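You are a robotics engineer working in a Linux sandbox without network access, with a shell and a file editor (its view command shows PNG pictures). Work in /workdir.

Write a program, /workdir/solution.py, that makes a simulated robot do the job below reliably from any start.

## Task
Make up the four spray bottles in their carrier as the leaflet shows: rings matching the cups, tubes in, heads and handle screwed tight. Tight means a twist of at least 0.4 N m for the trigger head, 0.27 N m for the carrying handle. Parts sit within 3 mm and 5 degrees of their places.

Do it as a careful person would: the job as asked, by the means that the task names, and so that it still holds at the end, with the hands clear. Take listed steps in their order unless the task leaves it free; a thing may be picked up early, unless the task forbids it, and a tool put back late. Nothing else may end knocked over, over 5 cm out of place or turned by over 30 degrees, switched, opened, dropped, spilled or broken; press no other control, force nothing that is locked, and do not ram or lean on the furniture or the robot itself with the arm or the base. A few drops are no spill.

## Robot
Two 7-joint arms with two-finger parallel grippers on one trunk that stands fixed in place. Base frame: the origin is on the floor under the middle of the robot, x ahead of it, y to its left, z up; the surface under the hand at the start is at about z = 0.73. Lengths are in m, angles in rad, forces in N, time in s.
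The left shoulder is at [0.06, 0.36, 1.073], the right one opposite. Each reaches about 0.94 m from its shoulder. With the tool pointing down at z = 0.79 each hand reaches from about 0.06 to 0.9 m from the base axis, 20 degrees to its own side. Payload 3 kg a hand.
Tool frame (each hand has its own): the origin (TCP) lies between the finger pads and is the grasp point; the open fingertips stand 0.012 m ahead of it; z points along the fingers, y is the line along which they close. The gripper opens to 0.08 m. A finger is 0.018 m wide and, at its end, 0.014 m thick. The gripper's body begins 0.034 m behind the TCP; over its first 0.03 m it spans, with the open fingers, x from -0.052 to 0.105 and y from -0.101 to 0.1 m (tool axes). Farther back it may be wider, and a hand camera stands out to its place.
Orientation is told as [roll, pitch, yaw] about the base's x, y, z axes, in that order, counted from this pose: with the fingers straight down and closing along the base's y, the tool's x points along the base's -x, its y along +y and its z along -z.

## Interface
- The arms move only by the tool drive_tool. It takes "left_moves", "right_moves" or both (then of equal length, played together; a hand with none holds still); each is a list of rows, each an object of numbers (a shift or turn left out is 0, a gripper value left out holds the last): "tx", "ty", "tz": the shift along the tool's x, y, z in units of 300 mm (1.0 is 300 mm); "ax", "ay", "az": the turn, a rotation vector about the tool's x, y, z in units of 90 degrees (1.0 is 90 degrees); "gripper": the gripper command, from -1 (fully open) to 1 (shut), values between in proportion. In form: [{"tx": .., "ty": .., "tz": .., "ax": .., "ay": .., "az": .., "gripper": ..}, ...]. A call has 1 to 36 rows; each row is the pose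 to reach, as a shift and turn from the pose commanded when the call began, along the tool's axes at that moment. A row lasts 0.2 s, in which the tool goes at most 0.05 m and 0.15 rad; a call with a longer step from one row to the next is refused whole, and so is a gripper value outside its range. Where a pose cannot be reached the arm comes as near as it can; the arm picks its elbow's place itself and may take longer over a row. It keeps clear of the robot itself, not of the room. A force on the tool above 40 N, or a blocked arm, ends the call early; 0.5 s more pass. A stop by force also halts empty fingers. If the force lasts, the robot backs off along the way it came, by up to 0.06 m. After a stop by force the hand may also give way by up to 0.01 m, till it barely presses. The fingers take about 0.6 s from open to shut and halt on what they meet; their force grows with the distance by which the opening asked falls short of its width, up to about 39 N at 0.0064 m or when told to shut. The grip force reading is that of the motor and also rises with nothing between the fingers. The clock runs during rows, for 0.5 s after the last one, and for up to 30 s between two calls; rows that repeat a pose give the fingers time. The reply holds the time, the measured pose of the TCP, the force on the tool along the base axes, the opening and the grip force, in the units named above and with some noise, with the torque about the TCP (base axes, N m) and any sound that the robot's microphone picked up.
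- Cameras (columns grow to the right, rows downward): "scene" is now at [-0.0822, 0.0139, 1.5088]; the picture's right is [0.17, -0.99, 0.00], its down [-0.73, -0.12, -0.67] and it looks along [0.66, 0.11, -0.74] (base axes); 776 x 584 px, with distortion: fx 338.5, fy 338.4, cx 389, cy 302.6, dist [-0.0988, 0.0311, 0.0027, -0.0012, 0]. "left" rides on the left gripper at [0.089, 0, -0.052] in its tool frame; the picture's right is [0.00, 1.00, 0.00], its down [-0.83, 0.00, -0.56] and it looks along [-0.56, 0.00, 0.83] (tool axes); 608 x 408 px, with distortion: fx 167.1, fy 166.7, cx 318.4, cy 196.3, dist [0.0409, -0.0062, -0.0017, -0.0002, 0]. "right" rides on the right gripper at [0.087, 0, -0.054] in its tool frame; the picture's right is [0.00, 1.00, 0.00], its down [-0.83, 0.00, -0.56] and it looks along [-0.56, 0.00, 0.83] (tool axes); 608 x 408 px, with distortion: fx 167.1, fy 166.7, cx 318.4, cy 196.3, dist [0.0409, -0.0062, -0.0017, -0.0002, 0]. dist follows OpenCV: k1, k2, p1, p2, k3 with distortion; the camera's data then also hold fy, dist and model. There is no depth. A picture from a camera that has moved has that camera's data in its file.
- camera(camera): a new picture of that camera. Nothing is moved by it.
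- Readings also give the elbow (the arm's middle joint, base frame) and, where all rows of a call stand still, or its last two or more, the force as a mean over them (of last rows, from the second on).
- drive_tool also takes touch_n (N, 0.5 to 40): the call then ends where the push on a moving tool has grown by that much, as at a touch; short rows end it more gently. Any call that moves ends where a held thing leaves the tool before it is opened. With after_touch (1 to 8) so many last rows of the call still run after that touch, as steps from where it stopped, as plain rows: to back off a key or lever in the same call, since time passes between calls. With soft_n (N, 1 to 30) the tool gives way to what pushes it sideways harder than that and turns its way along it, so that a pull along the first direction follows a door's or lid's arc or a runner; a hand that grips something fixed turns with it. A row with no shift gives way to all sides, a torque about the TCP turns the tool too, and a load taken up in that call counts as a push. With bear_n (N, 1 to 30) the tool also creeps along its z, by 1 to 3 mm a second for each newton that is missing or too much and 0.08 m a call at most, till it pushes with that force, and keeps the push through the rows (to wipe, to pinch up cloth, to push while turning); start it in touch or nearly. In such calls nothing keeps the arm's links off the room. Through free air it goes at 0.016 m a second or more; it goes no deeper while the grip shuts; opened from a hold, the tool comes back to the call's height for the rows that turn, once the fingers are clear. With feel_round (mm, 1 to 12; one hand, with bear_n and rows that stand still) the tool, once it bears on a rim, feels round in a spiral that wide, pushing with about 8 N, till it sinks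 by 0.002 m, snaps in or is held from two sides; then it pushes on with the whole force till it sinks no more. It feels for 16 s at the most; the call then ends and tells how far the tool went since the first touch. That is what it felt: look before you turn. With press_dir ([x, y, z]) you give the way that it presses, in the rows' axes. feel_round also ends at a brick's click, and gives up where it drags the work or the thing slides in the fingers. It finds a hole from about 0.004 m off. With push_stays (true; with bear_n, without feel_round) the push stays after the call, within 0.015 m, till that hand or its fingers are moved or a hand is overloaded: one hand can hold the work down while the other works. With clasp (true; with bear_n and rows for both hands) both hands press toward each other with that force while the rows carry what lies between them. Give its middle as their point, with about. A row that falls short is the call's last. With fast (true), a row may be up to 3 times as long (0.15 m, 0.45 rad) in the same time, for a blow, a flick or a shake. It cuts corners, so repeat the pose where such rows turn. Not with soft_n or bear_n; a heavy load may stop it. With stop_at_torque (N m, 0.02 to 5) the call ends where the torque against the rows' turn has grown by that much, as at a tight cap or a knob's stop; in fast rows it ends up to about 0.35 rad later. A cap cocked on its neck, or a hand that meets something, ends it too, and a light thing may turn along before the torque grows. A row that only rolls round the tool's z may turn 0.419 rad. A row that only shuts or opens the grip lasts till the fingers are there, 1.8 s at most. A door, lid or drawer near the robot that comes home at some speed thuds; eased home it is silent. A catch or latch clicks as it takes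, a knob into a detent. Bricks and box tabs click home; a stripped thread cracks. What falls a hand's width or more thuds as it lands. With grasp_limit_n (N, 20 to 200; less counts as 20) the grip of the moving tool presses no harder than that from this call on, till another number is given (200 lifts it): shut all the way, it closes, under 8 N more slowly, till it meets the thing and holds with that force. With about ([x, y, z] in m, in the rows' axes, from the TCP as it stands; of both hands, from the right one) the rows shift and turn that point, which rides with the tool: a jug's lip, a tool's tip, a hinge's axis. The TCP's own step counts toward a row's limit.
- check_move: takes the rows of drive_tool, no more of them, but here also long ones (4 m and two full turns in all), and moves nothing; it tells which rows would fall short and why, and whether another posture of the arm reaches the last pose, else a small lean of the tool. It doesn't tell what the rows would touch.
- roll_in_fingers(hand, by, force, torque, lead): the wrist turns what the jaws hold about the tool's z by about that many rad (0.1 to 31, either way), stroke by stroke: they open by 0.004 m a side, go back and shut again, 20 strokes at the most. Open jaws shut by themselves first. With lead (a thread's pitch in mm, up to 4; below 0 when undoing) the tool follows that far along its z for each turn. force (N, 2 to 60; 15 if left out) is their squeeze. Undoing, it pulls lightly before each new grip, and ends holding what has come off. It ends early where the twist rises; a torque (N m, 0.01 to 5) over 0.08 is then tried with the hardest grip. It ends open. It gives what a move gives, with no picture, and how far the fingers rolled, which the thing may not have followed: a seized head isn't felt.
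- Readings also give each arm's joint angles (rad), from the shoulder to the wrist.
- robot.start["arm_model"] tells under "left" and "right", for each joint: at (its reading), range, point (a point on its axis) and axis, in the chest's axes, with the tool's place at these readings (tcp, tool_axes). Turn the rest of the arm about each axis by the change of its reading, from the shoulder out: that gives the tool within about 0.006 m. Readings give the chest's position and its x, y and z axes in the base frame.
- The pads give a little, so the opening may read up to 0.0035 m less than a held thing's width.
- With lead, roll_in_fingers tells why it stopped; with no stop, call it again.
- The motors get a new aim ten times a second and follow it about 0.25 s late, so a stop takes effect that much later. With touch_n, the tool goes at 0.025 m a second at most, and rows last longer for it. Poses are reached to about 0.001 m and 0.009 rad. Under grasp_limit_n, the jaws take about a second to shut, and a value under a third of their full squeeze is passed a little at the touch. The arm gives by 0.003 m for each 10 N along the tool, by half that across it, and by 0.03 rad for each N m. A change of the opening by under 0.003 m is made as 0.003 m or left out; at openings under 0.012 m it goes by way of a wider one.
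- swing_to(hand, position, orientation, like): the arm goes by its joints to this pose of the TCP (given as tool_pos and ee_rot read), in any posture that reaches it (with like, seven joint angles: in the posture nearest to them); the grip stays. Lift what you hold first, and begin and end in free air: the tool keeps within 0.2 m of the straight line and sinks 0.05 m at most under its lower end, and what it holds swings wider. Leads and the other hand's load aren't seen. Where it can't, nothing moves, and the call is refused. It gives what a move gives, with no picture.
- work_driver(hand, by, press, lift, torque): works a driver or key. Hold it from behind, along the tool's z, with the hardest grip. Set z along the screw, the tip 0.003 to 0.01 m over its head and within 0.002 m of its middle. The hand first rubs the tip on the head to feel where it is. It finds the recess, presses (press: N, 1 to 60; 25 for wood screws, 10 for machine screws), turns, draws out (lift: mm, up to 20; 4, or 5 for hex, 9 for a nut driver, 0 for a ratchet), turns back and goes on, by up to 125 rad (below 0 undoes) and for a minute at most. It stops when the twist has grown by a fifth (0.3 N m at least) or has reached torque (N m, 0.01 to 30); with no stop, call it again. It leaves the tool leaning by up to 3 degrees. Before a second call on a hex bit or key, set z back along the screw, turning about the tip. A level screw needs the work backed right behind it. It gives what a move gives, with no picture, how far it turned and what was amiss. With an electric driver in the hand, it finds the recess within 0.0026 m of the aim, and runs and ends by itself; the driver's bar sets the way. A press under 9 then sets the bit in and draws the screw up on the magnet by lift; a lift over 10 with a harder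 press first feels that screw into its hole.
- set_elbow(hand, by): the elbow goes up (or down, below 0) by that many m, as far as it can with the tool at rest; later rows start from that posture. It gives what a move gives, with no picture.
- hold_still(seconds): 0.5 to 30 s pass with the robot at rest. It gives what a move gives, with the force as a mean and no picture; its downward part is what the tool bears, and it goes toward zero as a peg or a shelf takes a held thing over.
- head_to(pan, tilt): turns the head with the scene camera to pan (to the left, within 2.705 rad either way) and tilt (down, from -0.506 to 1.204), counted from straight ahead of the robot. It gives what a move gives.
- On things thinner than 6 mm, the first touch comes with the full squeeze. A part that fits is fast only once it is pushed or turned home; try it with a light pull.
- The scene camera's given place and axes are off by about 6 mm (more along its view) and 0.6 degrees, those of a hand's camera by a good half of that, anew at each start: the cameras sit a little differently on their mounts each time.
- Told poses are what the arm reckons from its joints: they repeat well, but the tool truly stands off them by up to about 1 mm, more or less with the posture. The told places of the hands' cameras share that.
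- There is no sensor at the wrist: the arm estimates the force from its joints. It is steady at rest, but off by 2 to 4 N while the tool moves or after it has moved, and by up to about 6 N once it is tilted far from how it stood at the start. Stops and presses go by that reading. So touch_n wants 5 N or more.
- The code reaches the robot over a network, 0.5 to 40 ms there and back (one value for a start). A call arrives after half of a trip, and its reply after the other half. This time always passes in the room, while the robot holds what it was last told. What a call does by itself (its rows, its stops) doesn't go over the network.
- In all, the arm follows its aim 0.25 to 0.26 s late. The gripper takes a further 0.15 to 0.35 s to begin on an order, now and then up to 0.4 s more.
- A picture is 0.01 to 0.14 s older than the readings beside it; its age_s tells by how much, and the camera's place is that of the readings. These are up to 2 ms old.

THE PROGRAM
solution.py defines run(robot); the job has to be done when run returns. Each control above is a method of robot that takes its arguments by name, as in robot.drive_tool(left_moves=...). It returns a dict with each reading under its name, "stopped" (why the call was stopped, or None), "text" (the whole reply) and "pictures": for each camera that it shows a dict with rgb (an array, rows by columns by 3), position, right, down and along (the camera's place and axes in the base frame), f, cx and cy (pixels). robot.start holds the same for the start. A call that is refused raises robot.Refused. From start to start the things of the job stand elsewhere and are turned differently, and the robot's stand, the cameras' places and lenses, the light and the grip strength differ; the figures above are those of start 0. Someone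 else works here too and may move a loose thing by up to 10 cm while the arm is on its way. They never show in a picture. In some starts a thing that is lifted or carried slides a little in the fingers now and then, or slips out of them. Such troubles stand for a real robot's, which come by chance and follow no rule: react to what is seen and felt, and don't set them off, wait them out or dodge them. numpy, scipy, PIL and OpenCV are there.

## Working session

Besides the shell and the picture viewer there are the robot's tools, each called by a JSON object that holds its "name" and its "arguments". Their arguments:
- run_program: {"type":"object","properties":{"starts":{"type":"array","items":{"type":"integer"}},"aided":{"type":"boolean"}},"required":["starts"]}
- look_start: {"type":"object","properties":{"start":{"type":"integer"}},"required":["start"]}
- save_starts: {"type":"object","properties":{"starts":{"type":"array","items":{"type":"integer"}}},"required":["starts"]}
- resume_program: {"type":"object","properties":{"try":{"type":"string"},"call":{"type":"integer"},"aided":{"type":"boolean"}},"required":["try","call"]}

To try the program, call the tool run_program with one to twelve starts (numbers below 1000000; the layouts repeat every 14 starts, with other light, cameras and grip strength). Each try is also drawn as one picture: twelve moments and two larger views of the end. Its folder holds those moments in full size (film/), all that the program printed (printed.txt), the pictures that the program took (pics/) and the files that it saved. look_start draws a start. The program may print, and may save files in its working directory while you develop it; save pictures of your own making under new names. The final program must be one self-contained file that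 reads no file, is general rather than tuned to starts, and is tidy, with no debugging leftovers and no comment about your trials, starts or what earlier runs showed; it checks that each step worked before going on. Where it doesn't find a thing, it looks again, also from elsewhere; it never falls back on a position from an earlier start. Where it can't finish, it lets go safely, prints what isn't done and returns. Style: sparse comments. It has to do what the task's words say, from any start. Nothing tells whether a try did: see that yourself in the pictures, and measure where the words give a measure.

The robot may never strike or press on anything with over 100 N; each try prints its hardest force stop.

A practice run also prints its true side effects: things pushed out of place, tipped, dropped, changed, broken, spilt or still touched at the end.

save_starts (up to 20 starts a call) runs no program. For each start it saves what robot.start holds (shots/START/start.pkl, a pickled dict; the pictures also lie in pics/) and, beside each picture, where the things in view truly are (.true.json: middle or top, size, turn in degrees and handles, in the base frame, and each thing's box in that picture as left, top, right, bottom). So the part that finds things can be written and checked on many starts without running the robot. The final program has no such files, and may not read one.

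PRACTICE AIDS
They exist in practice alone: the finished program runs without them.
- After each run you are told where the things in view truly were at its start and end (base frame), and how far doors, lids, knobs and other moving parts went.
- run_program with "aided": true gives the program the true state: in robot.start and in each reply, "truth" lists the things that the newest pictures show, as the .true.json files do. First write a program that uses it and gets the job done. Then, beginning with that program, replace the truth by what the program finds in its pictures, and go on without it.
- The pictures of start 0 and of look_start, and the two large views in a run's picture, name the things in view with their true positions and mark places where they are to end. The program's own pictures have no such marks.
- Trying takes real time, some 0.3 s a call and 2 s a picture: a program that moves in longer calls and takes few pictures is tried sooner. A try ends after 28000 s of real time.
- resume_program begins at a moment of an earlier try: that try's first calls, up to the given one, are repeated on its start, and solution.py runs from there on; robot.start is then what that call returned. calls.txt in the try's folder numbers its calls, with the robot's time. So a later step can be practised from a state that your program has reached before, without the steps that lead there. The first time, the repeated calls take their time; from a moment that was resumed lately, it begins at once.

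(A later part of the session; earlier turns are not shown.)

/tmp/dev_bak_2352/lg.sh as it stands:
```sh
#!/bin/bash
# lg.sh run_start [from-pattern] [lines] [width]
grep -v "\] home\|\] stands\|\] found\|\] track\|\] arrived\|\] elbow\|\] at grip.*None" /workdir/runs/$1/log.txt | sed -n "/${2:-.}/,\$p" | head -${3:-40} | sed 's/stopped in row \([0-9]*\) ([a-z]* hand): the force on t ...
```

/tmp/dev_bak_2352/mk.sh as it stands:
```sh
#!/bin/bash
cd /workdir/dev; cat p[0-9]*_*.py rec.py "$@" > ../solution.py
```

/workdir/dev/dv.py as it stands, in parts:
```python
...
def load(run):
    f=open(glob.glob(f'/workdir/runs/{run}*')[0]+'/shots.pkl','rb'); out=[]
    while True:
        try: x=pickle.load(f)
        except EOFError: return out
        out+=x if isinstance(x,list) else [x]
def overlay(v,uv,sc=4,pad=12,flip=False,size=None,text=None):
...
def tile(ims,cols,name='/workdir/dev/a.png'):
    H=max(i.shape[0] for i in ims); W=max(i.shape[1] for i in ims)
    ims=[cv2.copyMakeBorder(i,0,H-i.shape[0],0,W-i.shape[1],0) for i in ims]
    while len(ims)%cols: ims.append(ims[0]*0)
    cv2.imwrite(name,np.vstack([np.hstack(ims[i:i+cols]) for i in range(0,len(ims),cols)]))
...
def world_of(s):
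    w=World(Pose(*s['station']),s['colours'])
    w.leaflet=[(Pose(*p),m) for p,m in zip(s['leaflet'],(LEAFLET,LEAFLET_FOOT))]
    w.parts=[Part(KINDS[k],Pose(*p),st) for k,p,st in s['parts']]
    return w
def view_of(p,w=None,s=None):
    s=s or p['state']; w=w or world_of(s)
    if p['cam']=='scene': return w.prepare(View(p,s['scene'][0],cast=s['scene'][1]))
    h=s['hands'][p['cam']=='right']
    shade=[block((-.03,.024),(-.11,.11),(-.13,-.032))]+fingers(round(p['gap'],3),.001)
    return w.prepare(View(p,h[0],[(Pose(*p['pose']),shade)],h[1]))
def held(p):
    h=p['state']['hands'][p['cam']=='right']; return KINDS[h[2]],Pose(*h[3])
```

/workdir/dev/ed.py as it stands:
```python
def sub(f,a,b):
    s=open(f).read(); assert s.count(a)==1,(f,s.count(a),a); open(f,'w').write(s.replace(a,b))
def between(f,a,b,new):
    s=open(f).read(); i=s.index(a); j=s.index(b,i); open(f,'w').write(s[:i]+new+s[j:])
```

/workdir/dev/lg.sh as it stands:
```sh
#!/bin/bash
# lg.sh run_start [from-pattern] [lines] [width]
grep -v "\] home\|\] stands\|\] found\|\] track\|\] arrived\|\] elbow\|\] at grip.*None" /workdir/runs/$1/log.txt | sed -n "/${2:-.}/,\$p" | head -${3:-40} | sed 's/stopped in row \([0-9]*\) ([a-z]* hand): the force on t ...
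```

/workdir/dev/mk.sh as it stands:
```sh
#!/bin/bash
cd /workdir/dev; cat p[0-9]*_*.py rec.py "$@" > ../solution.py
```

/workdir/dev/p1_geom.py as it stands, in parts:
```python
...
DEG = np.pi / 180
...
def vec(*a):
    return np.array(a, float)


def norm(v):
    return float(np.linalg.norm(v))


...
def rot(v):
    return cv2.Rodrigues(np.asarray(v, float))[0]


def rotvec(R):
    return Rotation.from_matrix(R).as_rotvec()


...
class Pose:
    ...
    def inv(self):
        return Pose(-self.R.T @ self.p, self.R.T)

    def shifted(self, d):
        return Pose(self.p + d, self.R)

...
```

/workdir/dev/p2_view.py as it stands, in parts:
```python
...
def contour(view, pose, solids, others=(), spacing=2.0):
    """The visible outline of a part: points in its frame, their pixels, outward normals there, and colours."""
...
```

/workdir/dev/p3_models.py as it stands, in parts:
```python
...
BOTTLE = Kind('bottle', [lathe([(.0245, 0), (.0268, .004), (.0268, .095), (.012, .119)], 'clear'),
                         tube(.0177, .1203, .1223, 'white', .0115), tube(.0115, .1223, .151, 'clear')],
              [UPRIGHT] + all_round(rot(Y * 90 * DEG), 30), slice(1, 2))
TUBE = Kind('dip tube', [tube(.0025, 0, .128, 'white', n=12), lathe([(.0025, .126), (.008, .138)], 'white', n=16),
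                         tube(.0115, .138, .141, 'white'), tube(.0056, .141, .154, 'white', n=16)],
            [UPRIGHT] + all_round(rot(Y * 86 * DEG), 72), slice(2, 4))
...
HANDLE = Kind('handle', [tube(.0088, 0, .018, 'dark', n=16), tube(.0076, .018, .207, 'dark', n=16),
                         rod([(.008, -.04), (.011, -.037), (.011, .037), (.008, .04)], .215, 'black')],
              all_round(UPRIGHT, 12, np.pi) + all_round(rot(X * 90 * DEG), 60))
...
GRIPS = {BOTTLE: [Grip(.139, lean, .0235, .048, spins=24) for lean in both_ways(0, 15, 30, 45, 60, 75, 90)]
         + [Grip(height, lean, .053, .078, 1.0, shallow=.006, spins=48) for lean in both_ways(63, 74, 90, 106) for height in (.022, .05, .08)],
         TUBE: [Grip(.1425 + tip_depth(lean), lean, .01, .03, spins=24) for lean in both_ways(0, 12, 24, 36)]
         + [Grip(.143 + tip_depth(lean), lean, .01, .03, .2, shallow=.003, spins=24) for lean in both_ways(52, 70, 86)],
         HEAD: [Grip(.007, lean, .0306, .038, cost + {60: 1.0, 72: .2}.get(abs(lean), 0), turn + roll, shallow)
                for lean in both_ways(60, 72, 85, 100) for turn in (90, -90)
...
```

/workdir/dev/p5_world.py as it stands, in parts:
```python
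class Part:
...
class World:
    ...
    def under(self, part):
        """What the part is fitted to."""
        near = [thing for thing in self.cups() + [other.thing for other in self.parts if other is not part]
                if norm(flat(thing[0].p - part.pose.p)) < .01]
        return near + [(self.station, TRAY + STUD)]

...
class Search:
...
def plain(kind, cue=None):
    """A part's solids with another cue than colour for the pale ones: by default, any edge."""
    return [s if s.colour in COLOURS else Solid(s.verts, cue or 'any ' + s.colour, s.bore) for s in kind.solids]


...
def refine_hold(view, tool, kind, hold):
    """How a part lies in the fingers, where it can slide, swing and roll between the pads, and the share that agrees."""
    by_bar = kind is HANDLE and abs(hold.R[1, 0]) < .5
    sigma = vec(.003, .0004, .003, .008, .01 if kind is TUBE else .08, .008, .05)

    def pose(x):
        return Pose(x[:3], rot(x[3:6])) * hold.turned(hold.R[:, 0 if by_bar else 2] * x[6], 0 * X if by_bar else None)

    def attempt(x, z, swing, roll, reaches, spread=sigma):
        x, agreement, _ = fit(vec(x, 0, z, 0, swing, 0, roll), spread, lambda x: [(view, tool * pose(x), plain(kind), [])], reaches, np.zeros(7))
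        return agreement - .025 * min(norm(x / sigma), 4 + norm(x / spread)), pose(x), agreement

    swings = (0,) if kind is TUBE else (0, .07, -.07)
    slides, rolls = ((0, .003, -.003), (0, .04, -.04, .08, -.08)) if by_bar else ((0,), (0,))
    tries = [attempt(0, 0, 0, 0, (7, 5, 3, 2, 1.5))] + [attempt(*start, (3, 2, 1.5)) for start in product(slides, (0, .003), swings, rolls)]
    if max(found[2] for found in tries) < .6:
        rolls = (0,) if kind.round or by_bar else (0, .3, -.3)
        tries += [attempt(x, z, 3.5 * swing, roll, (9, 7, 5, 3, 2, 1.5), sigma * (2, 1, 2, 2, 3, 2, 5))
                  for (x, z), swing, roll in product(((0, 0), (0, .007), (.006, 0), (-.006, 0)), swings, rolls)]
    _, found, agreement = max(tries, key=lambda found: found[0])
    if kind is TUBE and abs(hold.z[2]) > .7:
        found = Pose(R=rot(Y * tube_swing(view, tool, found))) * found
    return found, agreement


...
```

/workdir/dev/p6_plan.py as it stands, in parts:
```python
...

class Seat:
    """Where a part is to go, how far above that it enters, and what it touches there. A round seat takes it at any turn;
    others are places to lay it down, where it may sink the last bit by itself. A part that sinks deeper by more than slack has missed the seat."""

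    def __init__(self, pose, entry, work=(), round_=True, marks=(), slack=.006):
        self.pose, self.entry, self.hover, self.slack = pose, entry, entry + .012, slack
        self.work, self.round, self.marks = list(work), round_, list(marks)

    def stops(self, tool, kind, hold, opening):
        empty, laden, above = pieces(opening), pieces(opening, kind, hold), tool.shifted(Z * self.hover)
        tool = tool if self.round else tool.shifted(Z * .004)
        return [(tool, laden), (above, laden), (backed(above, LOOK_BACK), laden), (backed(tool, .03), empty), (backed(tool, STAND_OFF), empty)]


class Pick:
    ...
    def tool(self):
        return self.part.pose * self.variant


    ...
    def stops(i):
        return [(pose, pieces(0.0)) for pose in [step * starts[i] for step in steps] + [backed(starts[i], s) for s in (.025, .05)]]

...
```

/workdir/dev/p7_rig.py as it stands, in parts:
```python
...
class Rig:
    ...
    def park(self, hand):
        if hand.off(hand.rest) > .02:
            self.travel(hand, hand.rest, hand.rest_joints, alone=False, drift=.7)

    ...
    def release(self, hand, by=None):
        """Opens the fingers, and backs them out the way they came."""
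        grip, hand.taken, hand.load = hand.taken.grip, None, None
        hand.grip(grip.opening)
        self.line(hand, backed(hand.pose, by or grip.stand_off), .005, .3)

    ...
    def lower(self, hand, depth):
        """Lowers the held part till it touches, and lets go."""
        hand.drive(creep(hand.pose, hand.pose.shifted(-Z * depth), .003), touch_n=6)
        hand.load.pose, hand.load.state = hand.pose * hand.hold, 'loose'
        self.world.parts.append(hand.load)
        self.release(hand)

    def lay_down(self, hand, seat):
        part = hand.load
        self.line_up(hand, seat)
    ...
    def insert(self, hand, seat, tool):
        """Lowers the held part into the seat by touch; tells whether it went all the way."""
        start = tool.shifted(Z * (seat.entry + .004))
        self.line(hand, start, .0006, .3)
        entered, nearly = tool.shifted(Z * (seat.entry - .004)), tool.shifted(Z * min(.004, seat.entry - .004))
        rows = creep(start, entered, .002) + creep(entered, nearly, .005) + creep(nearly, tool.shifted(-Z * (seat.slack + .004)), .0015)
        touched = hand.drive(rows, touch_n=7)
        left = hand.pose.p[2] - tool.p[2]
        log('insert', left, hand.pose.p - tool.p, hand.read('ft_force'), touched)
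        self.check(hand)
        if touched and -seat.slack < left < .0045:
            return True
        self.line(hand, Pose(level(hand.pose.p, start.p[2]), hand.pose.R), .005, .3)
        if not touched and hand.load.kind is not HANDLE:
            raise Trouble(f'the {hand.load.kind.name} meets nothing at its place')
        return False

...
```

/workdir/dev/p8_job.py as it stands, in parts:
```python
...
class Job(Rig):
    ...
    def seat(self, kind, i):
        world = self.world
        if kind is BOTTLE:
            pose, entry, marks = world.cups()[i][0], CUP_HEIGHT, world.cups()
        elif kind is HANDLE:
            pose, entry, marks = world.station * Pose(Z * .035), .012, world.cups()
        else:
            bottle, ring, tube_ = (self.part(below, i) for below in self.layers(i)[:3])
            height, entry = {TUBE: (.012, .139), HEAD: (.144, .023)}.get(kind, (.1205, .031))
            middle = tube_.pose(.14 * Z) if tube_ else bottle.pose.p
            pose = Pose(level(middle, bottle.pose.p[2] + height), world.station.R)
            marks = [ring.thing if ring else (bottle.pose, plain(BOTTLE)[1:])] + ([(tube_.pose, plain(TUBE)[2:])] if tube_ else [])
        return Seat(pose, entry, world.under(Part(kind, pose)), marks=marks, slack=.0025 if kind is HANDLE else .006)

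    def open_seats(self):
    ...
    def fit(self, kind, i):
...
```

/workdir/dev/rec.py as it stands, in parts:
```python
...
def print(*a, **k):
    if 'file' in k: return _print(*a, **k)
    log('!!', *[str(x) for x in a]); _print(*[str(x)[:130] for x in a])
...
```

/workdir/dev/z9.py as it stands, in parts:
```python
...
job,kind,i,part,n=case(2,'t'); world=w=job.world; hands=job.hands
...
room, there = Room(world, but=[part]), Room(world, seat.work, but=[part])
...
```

```bash
cd /workdir/dev; grep -B14 -A16 "aiming a nozzle" ../runs/030_start101/log.txt | sed 's/  */ /g' | cut -c1-170 | grep -v "route\|arrived"; echo; grep -B4 -A8 "lies otherwise" ../runs/030_start103/log.txt | sed 's/  */ /g' | cut -c1-170 | grep -v "route\|arrived"
```

```text
[387 p58 t644] twist -24.0129 0.855 {'left': -0.96, 'right': 0.75}
[393 p58 t652] === step 15 aim_nozzle trigger head 0 cpu 41 wall 1071
[393 p58 t652] turn grip left -24 -130.0 10.0
[395 p58 t659] !! aiming a nozzle: the left hand was stopped: stopped in row 21 (left hand): the held thing left the tool; the commanded pose is now the measured one
[395 p58 t659] turn grip left -24 -130.0 10.0
[401 p59 t675] confirm trigger head [ 0.7785 -0.0025 0.9161] [-0.0021 -0.0018 0.0001] [-0.0715 0.0763 -7.8544] 0.7544
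[401 p59 t675] room 0.0057 [ 0.618 0.859 -0.115 1.047 -0.337 1.107 1.332] [ 0.5195 0.9576 -0.0004 1.0072 -0.446 1.0505 1.3705]
[403 p59 t678] at grip trigger head [ 0.0003 0.0002 -0.0005] None
[404 p59 t680] gap 0.0175 0.0177
[407 p59 t687] === step 16 fit trigger head 1 cpu 45 wall 1131

[175 p36 t258] confirm yellow ring [0.5333 0.4643 0.7375] [0.0017 0.0002 0.0003] [-0.9593 -0.5989 1.5437] 0.9
[175 p36 t258] room -0.009 [-0.079 0.384 -0.061 2.33 -0.447 0.585 -0.812] [-0.1959 0.5296 0. 2.2984 -0.6049 0.4815 -0.6994]
[175 p36 t258] !! fit: yellow ring at the yellow cup: the yellow ring lies otherwise than it seemed
[175 p36 t258] === step 8 fit yellow ring 3 cpu 24 wall 354
[175 p36 t258] pick yellow ring left [0.5333 0.4643 0.7375] 0 0.0405 0.9717 1.0
[178 p37 t260] confirm yellow ring [0.5333 0.4643 0.7376] [ 0. -0. 0.0001] [-0.9703 -0.0708 0.4486] 0.8696
[178 p37 t260] room 0.0014 [-0.403 0.353 0.162 2.431 -0.143 0.372 -1.417] [-0.2191 0.5184 0.0019 2.3893 0.0008 0.2375 -1.5182]
[180 p37 t263] at grip yellow ring [-0. -0.0004 -0.0003] None
[181 p37 t264] gap 0.0405 0.0405
```

```bash
cd /workdir/dev; ./lg.sh 030_start105 "step 0 " 110 150 | grep -v route | sed -n 1,48p; sed -n 390,397p ../runs/030_start101/calls.txt; grep -B8 "aiming a nozzle" ../runs/030_start101/log.txt | cut -c1-200
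```

```text
p14 t65] === step 0 fit bottle 1 cpu 16 wall 84
p14 t65] pick bottle left [.6101 .2399 .8161] 0 .0235 .0107 1.0
p15 t79] confirm bottle [.6092 .24 .8165] [-.0009 .0001 .0003] [-.0434 .1621 -1.8892] .7575
p15 t79] room .018
p15 t84] gap .023 .0235
p16 t90] hold bottle [ .0041 -.002 .0055] [.7886 1.2748 2.2168] .6108
p16 t90] marks [-.0012 . .0006] .7903
p16 t97] insert .0117 [ .0005 -.0002 .0117] [-1.3 1.1 .4] touch 12
p17 t101] hold bottle [ .0025 -.0001 .0005] [.0454 1.2294 .0049] .6118
p17 t101] marks [-.001 . .0008] .8107
p17 t107] insert .0108 [ .0006 -.0003 .0108] [-1. 1.4 1.9] touch 13
p17 t113] insert .0108 [ .0007 -.0004 .0108] [1.1 .7 1.1] touch 12
p17 t120] insert .0109 [-.0004 .0003 .0109] [ .6 -.5 .4] touch 13
p17 t122] SLIP bottle [.5899 .0047 .9364] .0 stopped in row 1 (left hand): the held thing left the tool; the commanded pose is now the measured one
p17 t122] !! fit: bottle at the green cup: the bottle slipped out of the fingers
p24 t145] === step 1 fit bottle 0 cpu 27 wall 199
p24 t145] pick bottle left [.4882 .2302 .8164] 0 .0235 .0121 1.0
p25 t156] confirm bottle [.488 .23 .8169] [-.0002 -.0002 .0005] [-.0925 .1301 -1.2566] .8207
p25 t156] room .018
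p25 t161] gap .0232 .0235
p26 t165] hold bottle [ .0008 -.0011 -.0007] [ .1722 .2949 -.5204] .8103
p26 t165] marks [-.0008 -.0002 .0002] .8032
p26 t171] insert .0122 [.0001 .0001 .0122] [-.4 .4 .5] touch 13
p27 t175] hold bottle [.0054 .0004 .0069] [-.179 .744 .6389] .6509
p27 t175] marks [-.0008 -.0004 .0001] .7934
p28 t176] hold bottle [ . -.0004 .0013] [.2005 .3736 .4219] .6379
p28 t176] marks [-.001 -.0004 .0001] .7883
p28 t183] insert .012 [ .0008 -.0001 .012 ] [-2.2 .9 1. ] touch 12
p28 t190] insert .012 [-.0002 .0004 .012 ] [-1.3 .5 .3] touch 12
p28 t195] insert .0121 [-.0009 -.0002 .0121] [.1 .8 . ] touch 12
p28 t202] insert .0119 [ .0002 -.0005 .0119] [-.5 .7 .5] touch 12
p28 t207] insert .0119 [ .0005 -.0004 .0119] [-.6 .4 .3] touch 13
p28 t213] insert .0121 [ .0006 -.0007 .0121] [-.5 1.6 .8] touch 12
p28 t220] insert .0119 [ .0004 -.0001 .0119] [-1.3 -.1 .4] touch 12
p29 t225] hold bottle [.005 .0004 .0013] [-.1383 2.3163 -.1091] .6534
p29 t225] marks [-.0012 -.0002 .0001] .7342
p29 t231] insert .0084 [-.0006 .0002 .0084] [-.8 .9 -.2] touch 13
p29 t237] insert .0085 [-.0001 -.0001 .0085] [-1.6 1.6 -.4] touch 13
p29 t243] insert .0083 [ .0002 -.0004 .0083] [-1.4 1.1 -.4] touch 13
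p29 t250] insert .0083 [ .0005 -.0001 .0083] [-.6 .2 -.7] touch 13
p29 t256] insert .0083 [ .0006 -.0001 .0083] [-.1 -.7 .4] touch 13
p29 t261] insert .0085 [-. .0009 .0085] [ 1.1 -.3 -.6] touch 13
p29 t267] insert .0086 [ .0001 -.0002 .0086] [ .8 1.2 -1.6] touch 13
p29 t273] insert .0085 [.0005 .0006 .0085] [-.6 1.4 -.2] touch 13
p29 t280] insert .0087 [ .0005 -.0004 .0087] [-1.8 .2 -.8] touch 13
p29 t286] insert .0087 [ .0005 -.0002 .0087] [-1.2 .1 -.6] touch 13
p29 t288] !! fit: bottle at the blue cup: the bottle does not go into its place
p30 t292] hold bottle [.0027 .0014 .006 ] [-.3233 .6761 .2459] .7967
390 646.7 s check_move
391 649.8 s drive_tool
392 650.9 s drive_tool
393 652.2 s drive_tool
394 654.1 s check_move
395 659.1 s drive_tool
396 660.6 s check_move
397 668.3 s drive_tool
[393 p58 t652] route 1 None None
[393 p58 t652] route 2 None None
[393 p58 t652] route 3 None None
[393 p58 t652] route 4 None None
[393 p58 t652] route 5 None None
[393 p58 t652] route 6 None None
[393 p58 t652] route 7 None None
[393 p58 t652] route 8 48 [47]
[395 p58 t659] !! aiming a nozzle: the left hand was stopped: stopped in row 21 (left hand): the held thing left the tool; the commanded pose is now the measured one
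```

```bash
cd /workdir/dev; cat > m6.py <<'E'
from dv import *
sh=load('030_start105'); ims=[]
for i in (15,25,26,28,29):
    p=sh[i]; w=world_of(p['state']); v=view_of(p,w); kind,hold=held(p); tool=Pose(*p['pose'])
    base=GRIPS[BOTTLE][0].pose.inv(); base=Pose([0,0,.139],hold.R)
    out=[]
    for z in np.arange(0,.02,.002):
        def pose(x): return Pose(x[:3],rot(x[3:6]))*base
        x,a,_=fit(vec(0,0,z,0,0,0),vec(.003,.0004,.003,.008,.08,.008),lambda x:[(v,tool*pose(x),plain(kind),[])],(5,3,2,1.5))
        out.append((a,x,pose(x)))
    print(i,p['gap'],[(round(a,2),round(x[2]*1e3,1),round(x[0]*1e3,1),round(x[4]/DEG,1)) for a,x,_ in out])
    b=max(out,key=lambda o:o[0]); ims.append(overlay(v,contour(v,tool*b[2],plain(kind))[1],size=330,pad=25))
tile(ims,5)
E
python3 m6.py | sed 's/np.float64//g'
```

```text
15 0.0227 [(0.58, (-0.1), (-2.6), (3.6)), (0.53, (3.8), (-0.3), (2.1)), (0.6, (5.5), (1.0), (1.3)), (0.6, (5.8), (0.7), (1.4)), (0.58, (10.9), (-3.1), (2.5)), (0.62, (11.4), (-3.4), (2.6)), (0.86, (14.7), (1.4), (0.0)), (0.85, (14.9), (1.2), (0.0)), (0.84, (15.1), (1.0), (0.1)), (0.83, (15.3), (0.8), (0.1))]
25 0.0232 [(0.81, (-0.7), (0.1), (0.3)), (0.8, (-0.5), (-0.1), (0.3)), (0.78, (0.5), (-0.9), (0.5)), (0.73, (1.1), (-1.4), (0.6)), (0.62, (6.9), (3.4), (-2.0)), (0.59, (9.6), (4.0), (-2.7)), (0.6, (9.8), (3.9), (-2.7)), (0.61, (10.1), (3.6), (-2.6)), (0.56, (11.1), (3.7), (-2.8)), (0.54, (13.2), (4.0), (-3.2))]
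26 0.0223 [(0.49, (2.4), (-0.1), (-1.0)), (0.23, (2.0), (0.5), (-0.8)), (0.61, (3.3), (-0.2), (3.2)), (0.63, (5.9), (1.6), (2.1)), (0.64, (9.0), (1.9), (1.5)), (0.62, (9.8), (1.2), (1.7)), (0.6, (11.4), (0.2), (2.0)), (0.63, (12.9), (-0.9), (2.3)), (0.81, (17.5), (3.3), (-0.2)), (0.82, (18.1), (2.8), (-0.0))]
28 0.0223 [(0.3, (-0.7), (-0.2), (1.6)), (0.51, (-0.4), (-0.5), (2.0)), (0.55, (0.8), (-0.4), (1.8)), (0.44, (6.8), (2.8), (-0.7)), (0.46, (7.7), (3.2), (-1.0)), (0.45, (8.6), (2.1), (-0.8)), (0.47, (12.1), (2.7), (-1.4)), (0.47, (12.4), (2.7), (-1.5)), (0.52, (16.7), (-0.5), (-0.5)), (0.52, (17.5), (-0.8), (-0.5))]
29 0.0223 [(0.45, (-2.7), (3.4), (2.7)), (0.37, (-0.4), (1.1), (3.5)), (0.5, (2.7), (0.8), (3.3)), (0.47, (4.0), (-0.3), (3.6)), (0.47, (8.8), (2.0), (2.1)), (0.48, (9.1), (1.5), (2.2)), (0.51, (11.5), (-0.0), (2.7)), (0.57, (11.9), (-0.7), (2.9)), (0.51, (15.5), (4.4), (0.1)), (0.53, (15.8), (4.0), (0.2))]
```

View /workdir/dev/a.png

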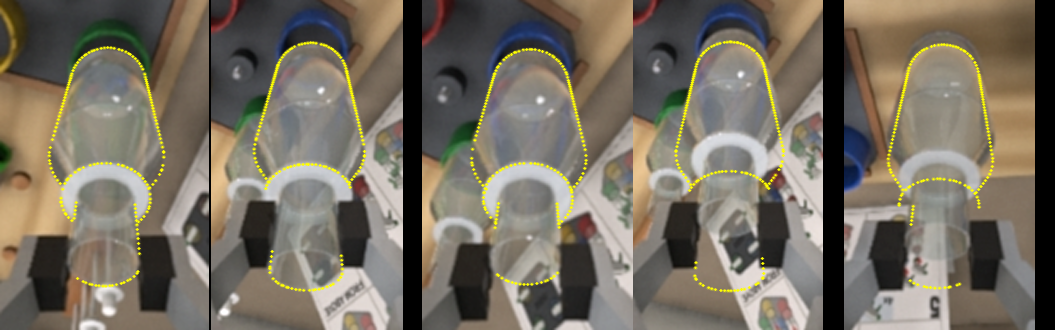

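```bash
cd /workdir/dev; cat > e3.py <<'E'
from ed import *
f='p5_world.py'
between(f,"    if max(found[2] for found in tries) < .6:","    _, found, agreement = max(tries",'''    if max(found[2] for found in tries) < .72:
        rolls, down = (0,) if kind.round or by_bar else (0, .3, -.3), -tool.R[2, ::2]
        slides = [(0, 0), (0, .007), (.006, 0), (-.006, 0), .012 * down, .018 * down]
        tries += [attempt(x, z, 3.5 * swing, roll, (9, 7, 5, 3, 2, 1.5), sigma * (3, 1, 3, 2, 3, 2, 5))
                  for (x, z), swing, roll in product(slides, swings, rolls)]
''')
f='p6_plan.py'
between(f,"class Seat:","    def stops(",'''class Seat:
    """Where a part is to go, how far above that it enters, and what it touches there.

    A round seat takes it at any turn; others are places to lay it down. It is home if it touches within play of its height."""

    def __init__(self, pose, entry, work=(), round_=True, marks=(), play=(-.006, .0045)):
        self.pose, self.entry, self.hover, self.play = pose, entry, entry + .012, play
        self.work, self.round, self.marks = list(work), round_, list(marks)

''')
f='p7_rig.py'
sub(f,"tool.shifted(-Z * (seat.slack + .004))","tool.shifted(Z * (seat.play[0] - .004))")
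sub(f,"if touched and -seat.slack < left < .0045:","if touched and seat.play[0] < left < seat.play[1]:")
f='p8_job.py'
sub(f,"""        return Seat(pose, entry, world.under(Part(kind, pose)), marks=marks, slack=.0025 if kind is HANDLE else .006)
""","""        play = {BOTTLE: (-.006, .022), TUBE: (-.006, .012), HANDLE: (-.0025, .0045)}.get(kind, (-.006, .0045))
        return Seat(pose, entry, world.under(Part(kind, pose)), marks=marks, play=play)
""")
sub(f,"""                self.release(hand)
                self.park(hand)
                return self.release(holder.hand)
""","""                for each in (hand, holder.hand):
                    self.release(each)
                    self.park(each)
                return
""")
E
python3 e3.py
cat > m7.py <<'E'
from dv import *
import dv
for run in ('030_start105','030_start101','030_start103','030_start107'):
    sh=load(run)
    for i,p in enumerate(sh[:-1]):
        if p['cam']=='scene' or not p['state'] or not p['state']['hands'][p['cam']=='right'][2]: continue
        w=world_of(p['state']); v=view_of(p,w); kind,hold=held(p); tool=Pose(*p['pose'])
        t=time.time(); h,a=refine_hold(v,tool,kind,hold)
        if a<.74 or norm(h(kind.middle)-hold(kind.middle))>.005: print(run[-3:],i,kind.name,(h.p-hold.p).round(4),(rotvec(h.R@hold.R.T)/DEG).round(1),round(a,2),round(time.time()-t,1))
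E
python3 m7.py; grep -h "\] hold" ../runs/030_start10[5137]/log.txt | awk '$NF<.74' | sed 's/  */ /g' | cut -c1-120
```

```text
105 15 bottle [ 0.0015 -0.002   0.0147] [ 0.5  0.  -3.4] 0.88 0.5
105 16 bottle [ 0.0002 -0.0002  0.0091] [ 0.1 -0.2  4.7] 0.87 0.5
105 26 bottle [0.0022 0.0002 0.0183] [-0.1 -0.1 -2.6] 0.85 0.5
105 27 bottle [-0.0027 -0.0006  0.011 ] [ 0.2 -0.9 -3.1] 0.89 0.5
105 28 bottle [0.0027 0.0002 0.01  ] [-0.2  1.  -2.2] 0.87 0.6
105 29 bottle [0.0027 0.0014 0.006 ] [-0.3  0.7  0.2] 0.8 0.1
105 90 trigger head [ 0.0002  0.     -0.001 ] [ 0.7 -0.6  1.1] 0.71 1.8
105 91 trigger head [ 0.0005 -0.0003 -0.001 ] [ 1.2 -0.8  0.7] 0.72 1.7
105 99 trigger head [ 0.0001 -0.0004 -0.0016] [-0.1 -0.3  0.1] 0.72 0.1
105 114 trigger head [-0.0021  0.0008  0.0004] [-0.1  0.3 -0.2] 0.73 0.1
105 116 trigger head [ 0.0011 -0.0004 -0.0029] [-0.1 -0.2 -0.6] 0.73 0.1
105 117 trigger head [ 0.0001 -0.0002 -0.0003] [-0.2 -0.2 -0.3] 0.72 1.8
101 30 green ring [-0.0018  0.0015  0.0016] [-0.2 -0.6 -0.4] 0.73 0.1
101 42 dip tube [-0.0003 -0.0009 -0.0005] [ 0.6 -0.3  1.3] 0.63 0.2
101 60 trigger head [ 0.0001  0.     -0.0009] [ 0.8 -0.5  0.1] 0.69 1.8
101 61 trigger head [ 0.0003  0.0003 -0.0001] [ 0.5 -0.4  0.3] 0.71 1.9
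101 68 trigger head [ 0.001  -0.     -0.0002] [ 1.6 -0.6  0.3] 0.71 1.9
101 77 trigger head [ 0.0008  0.0005 -0.0016] [0.8 0.6 0.4] 0.69 1.8
103 52 trigger head [ 0.0011  0.     -0.0012] [1.3 0.8 0.1] 0.71 1.9
103 59 trigger head [ 0.001  -0.0001 -0.    ] [-0.2 -0.   0.4] 0.68 1.8
103 66 trigger head [ 0.0009 -0.0001  0.0002] [-0.2 -0.4  0.3] 0.72 0.1
103 74 trigger head [-0.0001  0.0003 -0.0013] [1.  0.2 0.5] 0.71 1.8
107 36 yellow ring [-0.0021  0.0007 -0.0002] [ 0.  -4.9 -0.1] 0.7 0.5
107 52 trigger head [ 0.0008 -0.0005 -0.0009] [ 0.7 -0.2 -0. ] 0.68 1.8
107 59 trigger head [ 0.0002 -0.0003 -0.0021] [-0.3 -1.7  0.1] 0.68 1.9
107 66 trigger head [ 0.0004  0.0001 -0.0004] [ 0.1 -0.3  0.5] 0.66 1.9
[154 p31 t238] hold green ring [-0.0018 0.0015 0.0016] [-0.2416 -0.598 -0.4108] 0.7287
[229 p43 t350] hold dip tube [ 0.0001 -0.0008 -0.0003] [ 0.3019 -0.0916 -0.0647] 0.6159
[420 p61 t712] hold trigger head [ 0.0001 0. -0.0009] [ 0.8381 -0.4502 0.0674] 0.6945
[428 p62 t721] hold trigger head [ 0.0003 0.0003 -0.0001] [ 0.5142 -0.3675 0.3248] 0.7053
[537 p69 t940] hold trigger head [ 0.001 -0. -0.0002] [ 1.6334 -0.5938 0.2804] 0.7102
[657 p78 t1189] hold trigger head [ 0.0008 0.0005 -0.0016] [0.7898 0.6488 0.4492] 0.6854
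[286 p53 t430] hold trigger head [ 0.0011 0. -0.0012] [1.3096 0.8112 0.1056] 0.7073
[379 p60 t625] hold trigger head [ 0.001 -0.0001 -0. ] [-0.1749 -0.001 0.3774] 0.6768
[461 p67 t817] hold trigger head [ 0.0009 -0.0001 0.0002] [-0.207 -0.3833 0.3069] 0.7245
[578 p75 t1053] hold trigger head [-0.0001 0.0003 -0.0013] [0.9898 0.2125 0.4674] 0.7052
[60 p16 t90] hold bottle [ 0.0041 -0.002 0.0055] [0.7886 1.2748 2.2168] 0.6108
[70 p17 t101] hold bottle [ 0.0025 -0.0001 0.0005] [0.0454 1.2294 0.0049] 0.6118
[127 p27 t175] hold bottle [0.0054 0.0004 0.0069] [-0.179 0.744 0.6389] 0.6509
[130 p28 t176] hold bottle [ 0. -0.0004 0.0013] [0.2005 0.3736 0.4219] 0.6379
[165 p29 t225] hold bottle [0.005 0.0004 0.0013] [-0.1383 2.3163 -0.1091] 0.6534
[288 p47 t401] hold bottle [ 0.0003 0.001 -0.0045] [-0.0266 -1.5395 -0.1022] 0.7193
[636 p91 t974] hold trigger head [-0.0001 0.0004 -0.0003] [-0.269 0.0881 0.3556] 0.6615
[646 p92 t986] hold trigger head [ 0.0003 0. -0.0001] [ 0.2334 -0.0022 0.0737] 0.6346
[758 p100 t1217] hold trigger head [ 0.0001 -0.0004 -0.0016] [-0.126 -0.2781 0.1446] 0.7229
[888 p115 t1494] hold trigger head [-0.0021 0.0008 0.0004] [-0.0903 0.3373 -0.2494] 0.7308
[904 p117 t1525] hold trigger head [ 0.0011 -0.0004 -0.0029] [-0.0546 -0.1766 -0.583 ] 0.7283
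[913 p118 t1535] hold trigger head [ 0.0001 -0.0002 -0.0003] [-0.1663 -0.1695 -0.2682] 0.7189
[192 p37 t283] hold yellow ring [-0.0021 0.0007 -0.0002] [ 0.0414 -4.9418 -0.1263] 0.7
[294 p53 t443] hold trigger head [ 0.0009 -0.0005 -0.0012] [ 0.9903 -0.5313 0.0312] 0.6787
[383 p60 t636] hold trigger head [ 0.0002 -0.0003 -0.0021] [-0.2949 -1.7441 0.0973] 0.6761
[487 p67 t849] hold trigger head [ 0.0004 0.0001 -0.0004] [ 0.1181 -0.2848 0.4764] 0.6643
```

```bash
cd /workdir/dev; ./mk.sh x0.py; timeout 300 python3 sim.py 3 | tail -3
```

```text
L3 t1551 cpu73 worst(np.float64(0.0206), 'left', 'fit bottle 2') {'fit': 534, 'run_down': 300, 'tighten': 346, 'aim_nozzle': 75, 'screw_handle': 227}
```

{"name": "run_program", "arguments": {"starts": [98,100,102,106,111], "aided": false}}

```text
start 98: the program ran to its end; ended at 1737 s after 977 calls; force stops 0; side effects: none; picture: runs/031_start98/film.png
truly, at the start (base frame, m): clear bottle middle [0.498, 0.268, 0.816], turned 179.0 degrees; red neck ring middle [0.423, 0.433, 0.747], turned 9.0 degrees; dip tube middle [0.731, -0.143, 0.818], turned -90.0 degrees; clear bottle middle [0.422, 0.209, 0.816], turned 177.0 degrees; blue neck ring middle [0.501, 0.149, 0.747], turned -127.0 degrees; dip tube middle [0.73, -0.197, 0.818], turned -90.0 degrees; clear bottle middle [0.71, 0.24, 0.816], turned -90.0 degrees; yellow neck ring middle [0.449, 0.359, 0.747], turned 85.0 degrees; dip tube middle [0.729, -0.252, 0.818], turned -90.0 degrees; clear bottle middle [0.869, 0.319, 0.756], turned -97.0 degrees; green neck ring middle [0.612, 0.324, 0.747], turned -129.0 degrees; dip tube middle [0.73, -0.308, 0.818], turned -90.0 degrees; trigger head middle [0.44, -0.088, 0.754], turned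 53.0 degrees; trigger head middle [0.539, -0.265, 0.754], turned 69.0 degrees; trigger head middle [0.525, -0.088, 0.754], turned 158.0 degrees; trigger head middle [0.426, -0.205, 0.753], turned 106.0 degrees
truly, at the end (base frame, m): clear bottle middle [0.692, 0.105, 0.822], turned 138.0 degrees; red neck ring middle [0.586, 0.108, 0.874], turned -135.0 degrees; dip tube middle [0.692, 0.106, 0.836], turned -108.0 degrees; clear bottle middle [0.588, 0.004, 0.822], turned 142.0 degrees; blue neck ring middle [0.693, 0.105, 0.874], turned -152.0 degrees; dip tube middle [0.587, 0.108, 0.836], turned -176.0 degrees; clear bottle middle [0.693, 0.0, 0.822], turned 175.0 degrees; yellow neck ring middle [0.588, 0.005, 0.874], turned -13.0 degrees; dip tube middle [0.694, 0.0, 0.836], turned -161.0 degrees; clear bottle middle [0.587, 0.107, 0.822], turned -64.0 degrees; green neck ring middle [0.695, 0.0, 0.874], turned 117.0 degrees; dip tube middle [0.588, 0.004, 0.836], turned -96.0 degrees; trigger head middle [0.692, 0.121, 0.915], turned -90.0 degrees; trigger head middle [0.587, 0.123, 0.915], turned -91.0 degrees; trigger head middle [0.588, -0.011, 0.915], turned 89.0 degrees; trigger head middle [0.693, -0.015, 0.915], turned 90.0 degrees
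fit: bottle at the red cup: the bottle is not where it should be
done

start 100: the program ran to its end; ended at 1171 s after 803 calls; force stops 0; side effects: none; picture: runs/031_start100/film.png
truly, at the start (base frame, m): clear bottle middle [0.483, 0.228, 0.816], turned -105.0 degrees; red neck ring middle [0.415, 0.514, 0.736], turned 67.0 degrees; dip tube middle [0.681, -0.143, 0.818], turned -90.0 degrees; clear bottle middle [0.583, 0.333, 0.816], turned -54.0 degrees; blue neck ring middle [0.49, 0.492, 0.745], turned -96.0 degrees; dip tube middle [0.68, -0.197, 0.818], turned -90.0 degrees; clear bottle middle [0.641, 0.21, 0.816], turned -105.0 degrees; yellow neck ring middle [0.364, 0.273, 0.745], turned -99.0 degrees; dip tube middle [0.679, -0.252, 0.818], turned -90.0 degrees; clear bottle middle [0.829, 0.426, 0.757], turned -84.0 degrees; green neck ring middle [0.359, 0.404, 0.744], turned 5.0 degrees; dip tube middle [0.68, -0.308, 0.818], turned -90.0 degrees; trigger head middle [0.455, 0.035, 0.754], turned -3.0 degrees; trigger head middle [0.489, -0.262, 0.754], turned 112.0 degrees; trigger head middle [0.547, -0.099, 0.754], turned -36.0 degrees; trigger head middle [0.539, -0.398, 0.746], turned -66.0 degrees
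truly, at the end (base frame, m): clear bottle middle [0.643, 0.108, 0.822], turned -104.0 degrees; red neck ring middle [0.536, 0.107, 0.874], turned -40.0 degrees; dip tube middle [0.681, -0.143, 0.818], turned -90.0 degrees; clear bottle middle [0.538, 0.003, 0.822], turned -59.0 degrees; blue neck ring middle [0.642, 0.109, 0.874], turned -73.0 degrees; dip tube middle [0.68, -0.197, 0.818], turned -90.0 degrees; clear bottle middle [0.644, 0.002, 0.822], turned -119.0 degrees; yellow neck ring middle [0.539, 0.003, 0.874], turned 155.0 degrees; dip tube middle [0.679, -0.252, 0.818], turned -90.0 degrees; clear bottle middle [0.536, 0.107, 0.822], turned -92.0 degrees; green neck ring middle [0.644, 0.003, 0.874], turned -145.0 degrees; dip tube middle [0.68, -0.307, 0.818], turned -90.0 degrees; trigger head middle [0.455, 0.035, 0.754], turned -3.0 degrees; trigger head middle [0.489, -0.262, 0.754], turned 112.0 degrees; trigger head middle [0.547, -0.099, 0.754], turned -36.0 degrees; trigger head middle [0.539, -0.399, 0.746], turned -66.0 degrees
fit: blue ring at the blue cup: the blue ring lies otherwise than it seemed
fit: blue ring at the blue cup: the blue ring slipped out of the fingers
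fit: yellow ring at the yellow cup: the yellow ring is not where it should be
fit: bottle at the yellow cup: the fingers did not close on the bottle as expected
fit: bottle at the yellow cup: the fingers did not close on the bottle as expected
fit: bottle at the yellow cup: the fingers did not close on the bottle as expected
fit: bottle at the yellow cup: the fingers did not close on the bottle as expected
fit: bottle at the yellow cup: the fingers did not close on the bottle as expected
fit: bottle at the yellow cup: the fingers did not close on the bottle as expected
fit: bottle at the yellow cup: the fingers did not close on the bottle as expected
fit: bottle at the yellow cup: the fingers did not close on the bottle as expected
fit: bottle at the yellow cup: the fingers did not close on the bottle as expected
fit: bottle at the yellow cup: the fingers did not close on the bottle as expected
not done: fit: bottle at the yellow cup; fit: yellow ring at the yellow cup; fit: dip tube at the blue cup; fit: dip tube at the g

start 102: the program ran to its end; ended at 1569 s after 832 calls; force stops 0; side effects: none; picture: runs/031_start102/film.png
truly, at the start (base frame, m): clear bottle middle [0.486, 0.31, 0.816], turned -176.0 degrees; red neck ring middle [0.472, 0.21, 0.747], turned -177.0 degrees; dip tube middle [0.731, -0.193, 0.818], turned -90.0 degrees; clear bottle middle [0.583, 0.365, 0.816], turned 179.0 degrees; blue neck ring middle [0.462, 0.061, 0.747], turned 156.0 degrees; dip tube middle [0.73, -0.247, 0.818], turned -90.0 degrees; clear bottle middle [0.678, 0.236, 0.816], turned 32.0 degrees; yellow neck ring middle [0.495, 0.424, 0.747], turned -54.0 degrees; dip tube middle [0.729, -0.301, 0.818], turned -90.0 degrees;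 clear bottle middle [0.789, 0.362, 0.805], turned -55.0 degrees; green neck ring middle [0.606, 0.462, 0.736], turned -3.0 degrees; dip tube middle [0.73, -0.358, 0.818], turned -90.0 degrees; trigger head middle [0.423, -0.092, 0.752], turned -61.0 degrees; trigger head middle [0.499, -0.306, 0.754], turned -47.0 degrees; trigger head middle [0.602, -0.163, 0.754], turned -62.0 degrees; trigger head middle [0.644, -0.429, 0.75], turned 95.0 degrees
truly, at the end (base frame, m): clear bottle middle [0.695, 0.055, 0.822], turned 117.0 degrees; red neck ring middle [0.587, 0.055, 0.874], turned 70.0 degrees; dip tube middle [0.692, -0.049, 0.836], turned -174.0 degrees; clear bottle middle [0.587, -0.046, 0.822], turned 125.0 degrees; blue neck ring middle [0.694, 0.055, 0.874], turned 148.0 degrees; dip tube middle [0.694, 0.055, 0.836], turned -115.0 degrees; clear bottle middle [0.692, -0.049, 0.822], turned -80.0 degrees; yellow neck ring middle [0.586, -0.046, 0.874], turned -79.0 degrees; dip tube middle [0.588, 0.057, 0.836], turned -174.0 degrees; clear bottle middle [0.588, 0.057, 0.822], turned -169.0 degrees; green neck ring middle [0.692, -0.05, 0.874], turned -72.0 degrees; dip tube middle [0.587, -0.045, 0.836], turned -57.0 degrees; trigger head middle [0.695, 0.071, 0.915], turned -90.0 degrees; trigger head middle [0.588, 0.072, 0.915], turned -91.0 degrees; trigger head middle [0.587, -0.061, 0.915], turned 90.0 degrees; trigger head middle [0.692, -0.065, 0.915], turned 90.0 degrees
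done

start 106: the program ran to its end; ended at 1723 s after 917 calls; force stops 0; side effects: none; picture: runs/031_start106/film.png
truly, at the start (base frame, m): clear bottle middle [0.44, 0.152, 0.816], turned 85.0 degrees; red neck ring middle [0.45, 0.358, 0.747], turned 167.0 degrees; dip tube middle [0.581, -0.193, 0.818], turned -90.0 degrees; clear bottle middle [0.274, 0.249, 0.816], turned 17.0 degrees; blue neck ring middle [0.412, 0.237, 0.747], turned 160.0 degrees; dip tube middle [0.58, -0.247, 0.818], turned -90.0 degrees; clear bottle middle [0.56, 0.19, 0.816], turned -90.0 degrees; yellow neck ring middle [0.304, 0.463, 0.736], turned 104.0 degrees; dip tube middle [0.58, -0.302, 0.818], turned -90.0 degrees; clear bottle middle [0.709, 0.496, 0.757], turned -80.0 degrees; green neck ring middle [0.326, 0.018, 0.747], turned 100.0 degrees; dip tube middle [0.58, -0.358, 0.818], turned -90.0 degrees; trigger head middle [0.476, -0.451, 0.744], turned -54.0 degrees; trigger head middle [0.307, -0.356, 0.754], turned -76.0 degrees; trigger head middle [0.442, -0.184, 0.754], turned -70.0 degrees; trigger head middle [0.435, -0.268, 0.754], turned -1.0 degrees
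truly, at the end (base frame, m): clear bottle middle [0.542, 0.055, 0.822], turned 62.0 degrees; red neck ring middle [0.435, 0.055, 0.874], turned 111.0 degrees; dip tube middle [0.541, 0.054, 0.836], turned -98.0 degrees; clear bottle middle [0.436, 0.056, 0.822], turned -98.0 degrees; blue neck ring middle [0.541, 0.055, 0.874], turned 108.0 degrees; dip tube middle [0.542, -0.049, 0.836], turned -154.0 degrees; clear bottle middle [0.542, -0.049, 0.822], turned 177.0 degrees; yellow neck ring middle [0.436, -0.047, 0.874], turned -64.0 degrees; dip tube middle [0.435, 0.055, 0.836], turned -160.0 degrees; clear bottle middle [0.437, -0.046, 0.822], turned -79.0 degrees; green neck ring middle [0.542, -0.049, 0.874], turned 63.0 degrees; dip tube middle [0.437, -0.046, 0.836], turned -77.0 degrees; trigger head middle [0.437, -0.062, 0.915], turned 90.0 degrees; trigger head middle [0.436, 0.071, 0.915], turned -90.0 degrees; trigger head middle [0.542, -0.065, 0.915], turned 90.0 degrees; trigger head middle [0.541, 0.07, 0.915], turned -89.0 degrees
fit: trigger head at the green cup: the trigger head lies otherwise than it seemed
done

start 111: the program ran to its end; ended at 2068 s after 1217 calls; force stops 0; side effects: none; picture: runs/031_start111/film.png
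truly, at the start (base frame, m): clear bottle middle [0.696, 0.383, 0.816], turned -65.0 degrees; red neck ring middle [0.544, 0.294, 0.747], turned -36.0 degrees; dip tube middle [0.831, -0.193, 0.818], turned -90.0 degrees; clear bottle middle [0.623, 0.544, 0.757], turned -5.0 degrees; blue neck ring middle [0.51, -0.138, 0.744], turned -17.0 degrees; dip tube middle [0.83, -0.247, 0.818], turned -90.0 degrees; clear bottle middle [0.822, 0.166, 0.816], turned 78.0 degrees; yellow neck ring middle [0.706, 0.154, 0.747], turned -67.0 degrees; dip tube middle [0.829, -0.301, 0.818], turned -90.0 degrees; clear bottle middle [0.834, 0.33, 0.816], turned 108.0 degrees; green neck ring middle [0.557, -0.04, 0.747], turned 53.0 degrees; dip tube middle [0.83, -0.357, 0.818], turned -90.0 degrees; trigger head middle [0.539, 0.028, 0.754], turned 15.0 degrees; trigger head middle [0.71, -0.14, 0.754], turned 77.0 degrees; trigger head middle [0.527, -0.279, 0.758], turned -126.0 degrees; trigger head middle [0.536, -0.375, 0.754], turned -150.0 degrees
truly, at the end (base frame, m): clear bottle middle [0.791, 0.059, 0.822], turned -156.0 degrees; red neck ring middle [0.686, 0.057, 0.874], turned 132.0 degrees; clear bottle middle [0.686, 0.058, 0.822], turned 125.0 degrees; blue neck ring middle [0.79, 0.058, 0.874], turned 78.0 degrees; clear bottle middle [0.793, -0.046, 0.822], turned 4.0 degrees; yellow neck ring middle [0.686, -0.045, 0.874], turned -86.0 degrees; dip tube middle [0.687, -0.045, 0.836], turned -96.0 degrees; clear bottle middle [0.686, -0.045, 0.822], turned -33.0 degrees; green neck ring middle [0.793, -0.045, 0.874], turned 52.0 degrees; dip tube middle [0.687, 0.058, 0.836], turned -147.0 degrees; trigger head middle [0.686, 0.073, 0.915],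 turned -91.0 degrees; trigger head middle [0.686, -0.06, 0.915], turned 90.0 degrees; trigger head middle [0.791, 0.074, 0.915], turned -91.0 degrees; trigger head middle [0.793, -0.062, 0.915], turned 89.0 degrees; carrying handle middle [0.74, 0.006, 0.884], turned -46.0 degrees
fit: red ring at the red cup: the red ring slipped out of the fingers
fit: red ring at the red cup: the red ring is not where it should be
fit: trigger head at the blue cup: the trigger head can not be put in place as it is held
tighten: trigger head at the green cup: the trigger head lies otherwise than it seemed
done
```

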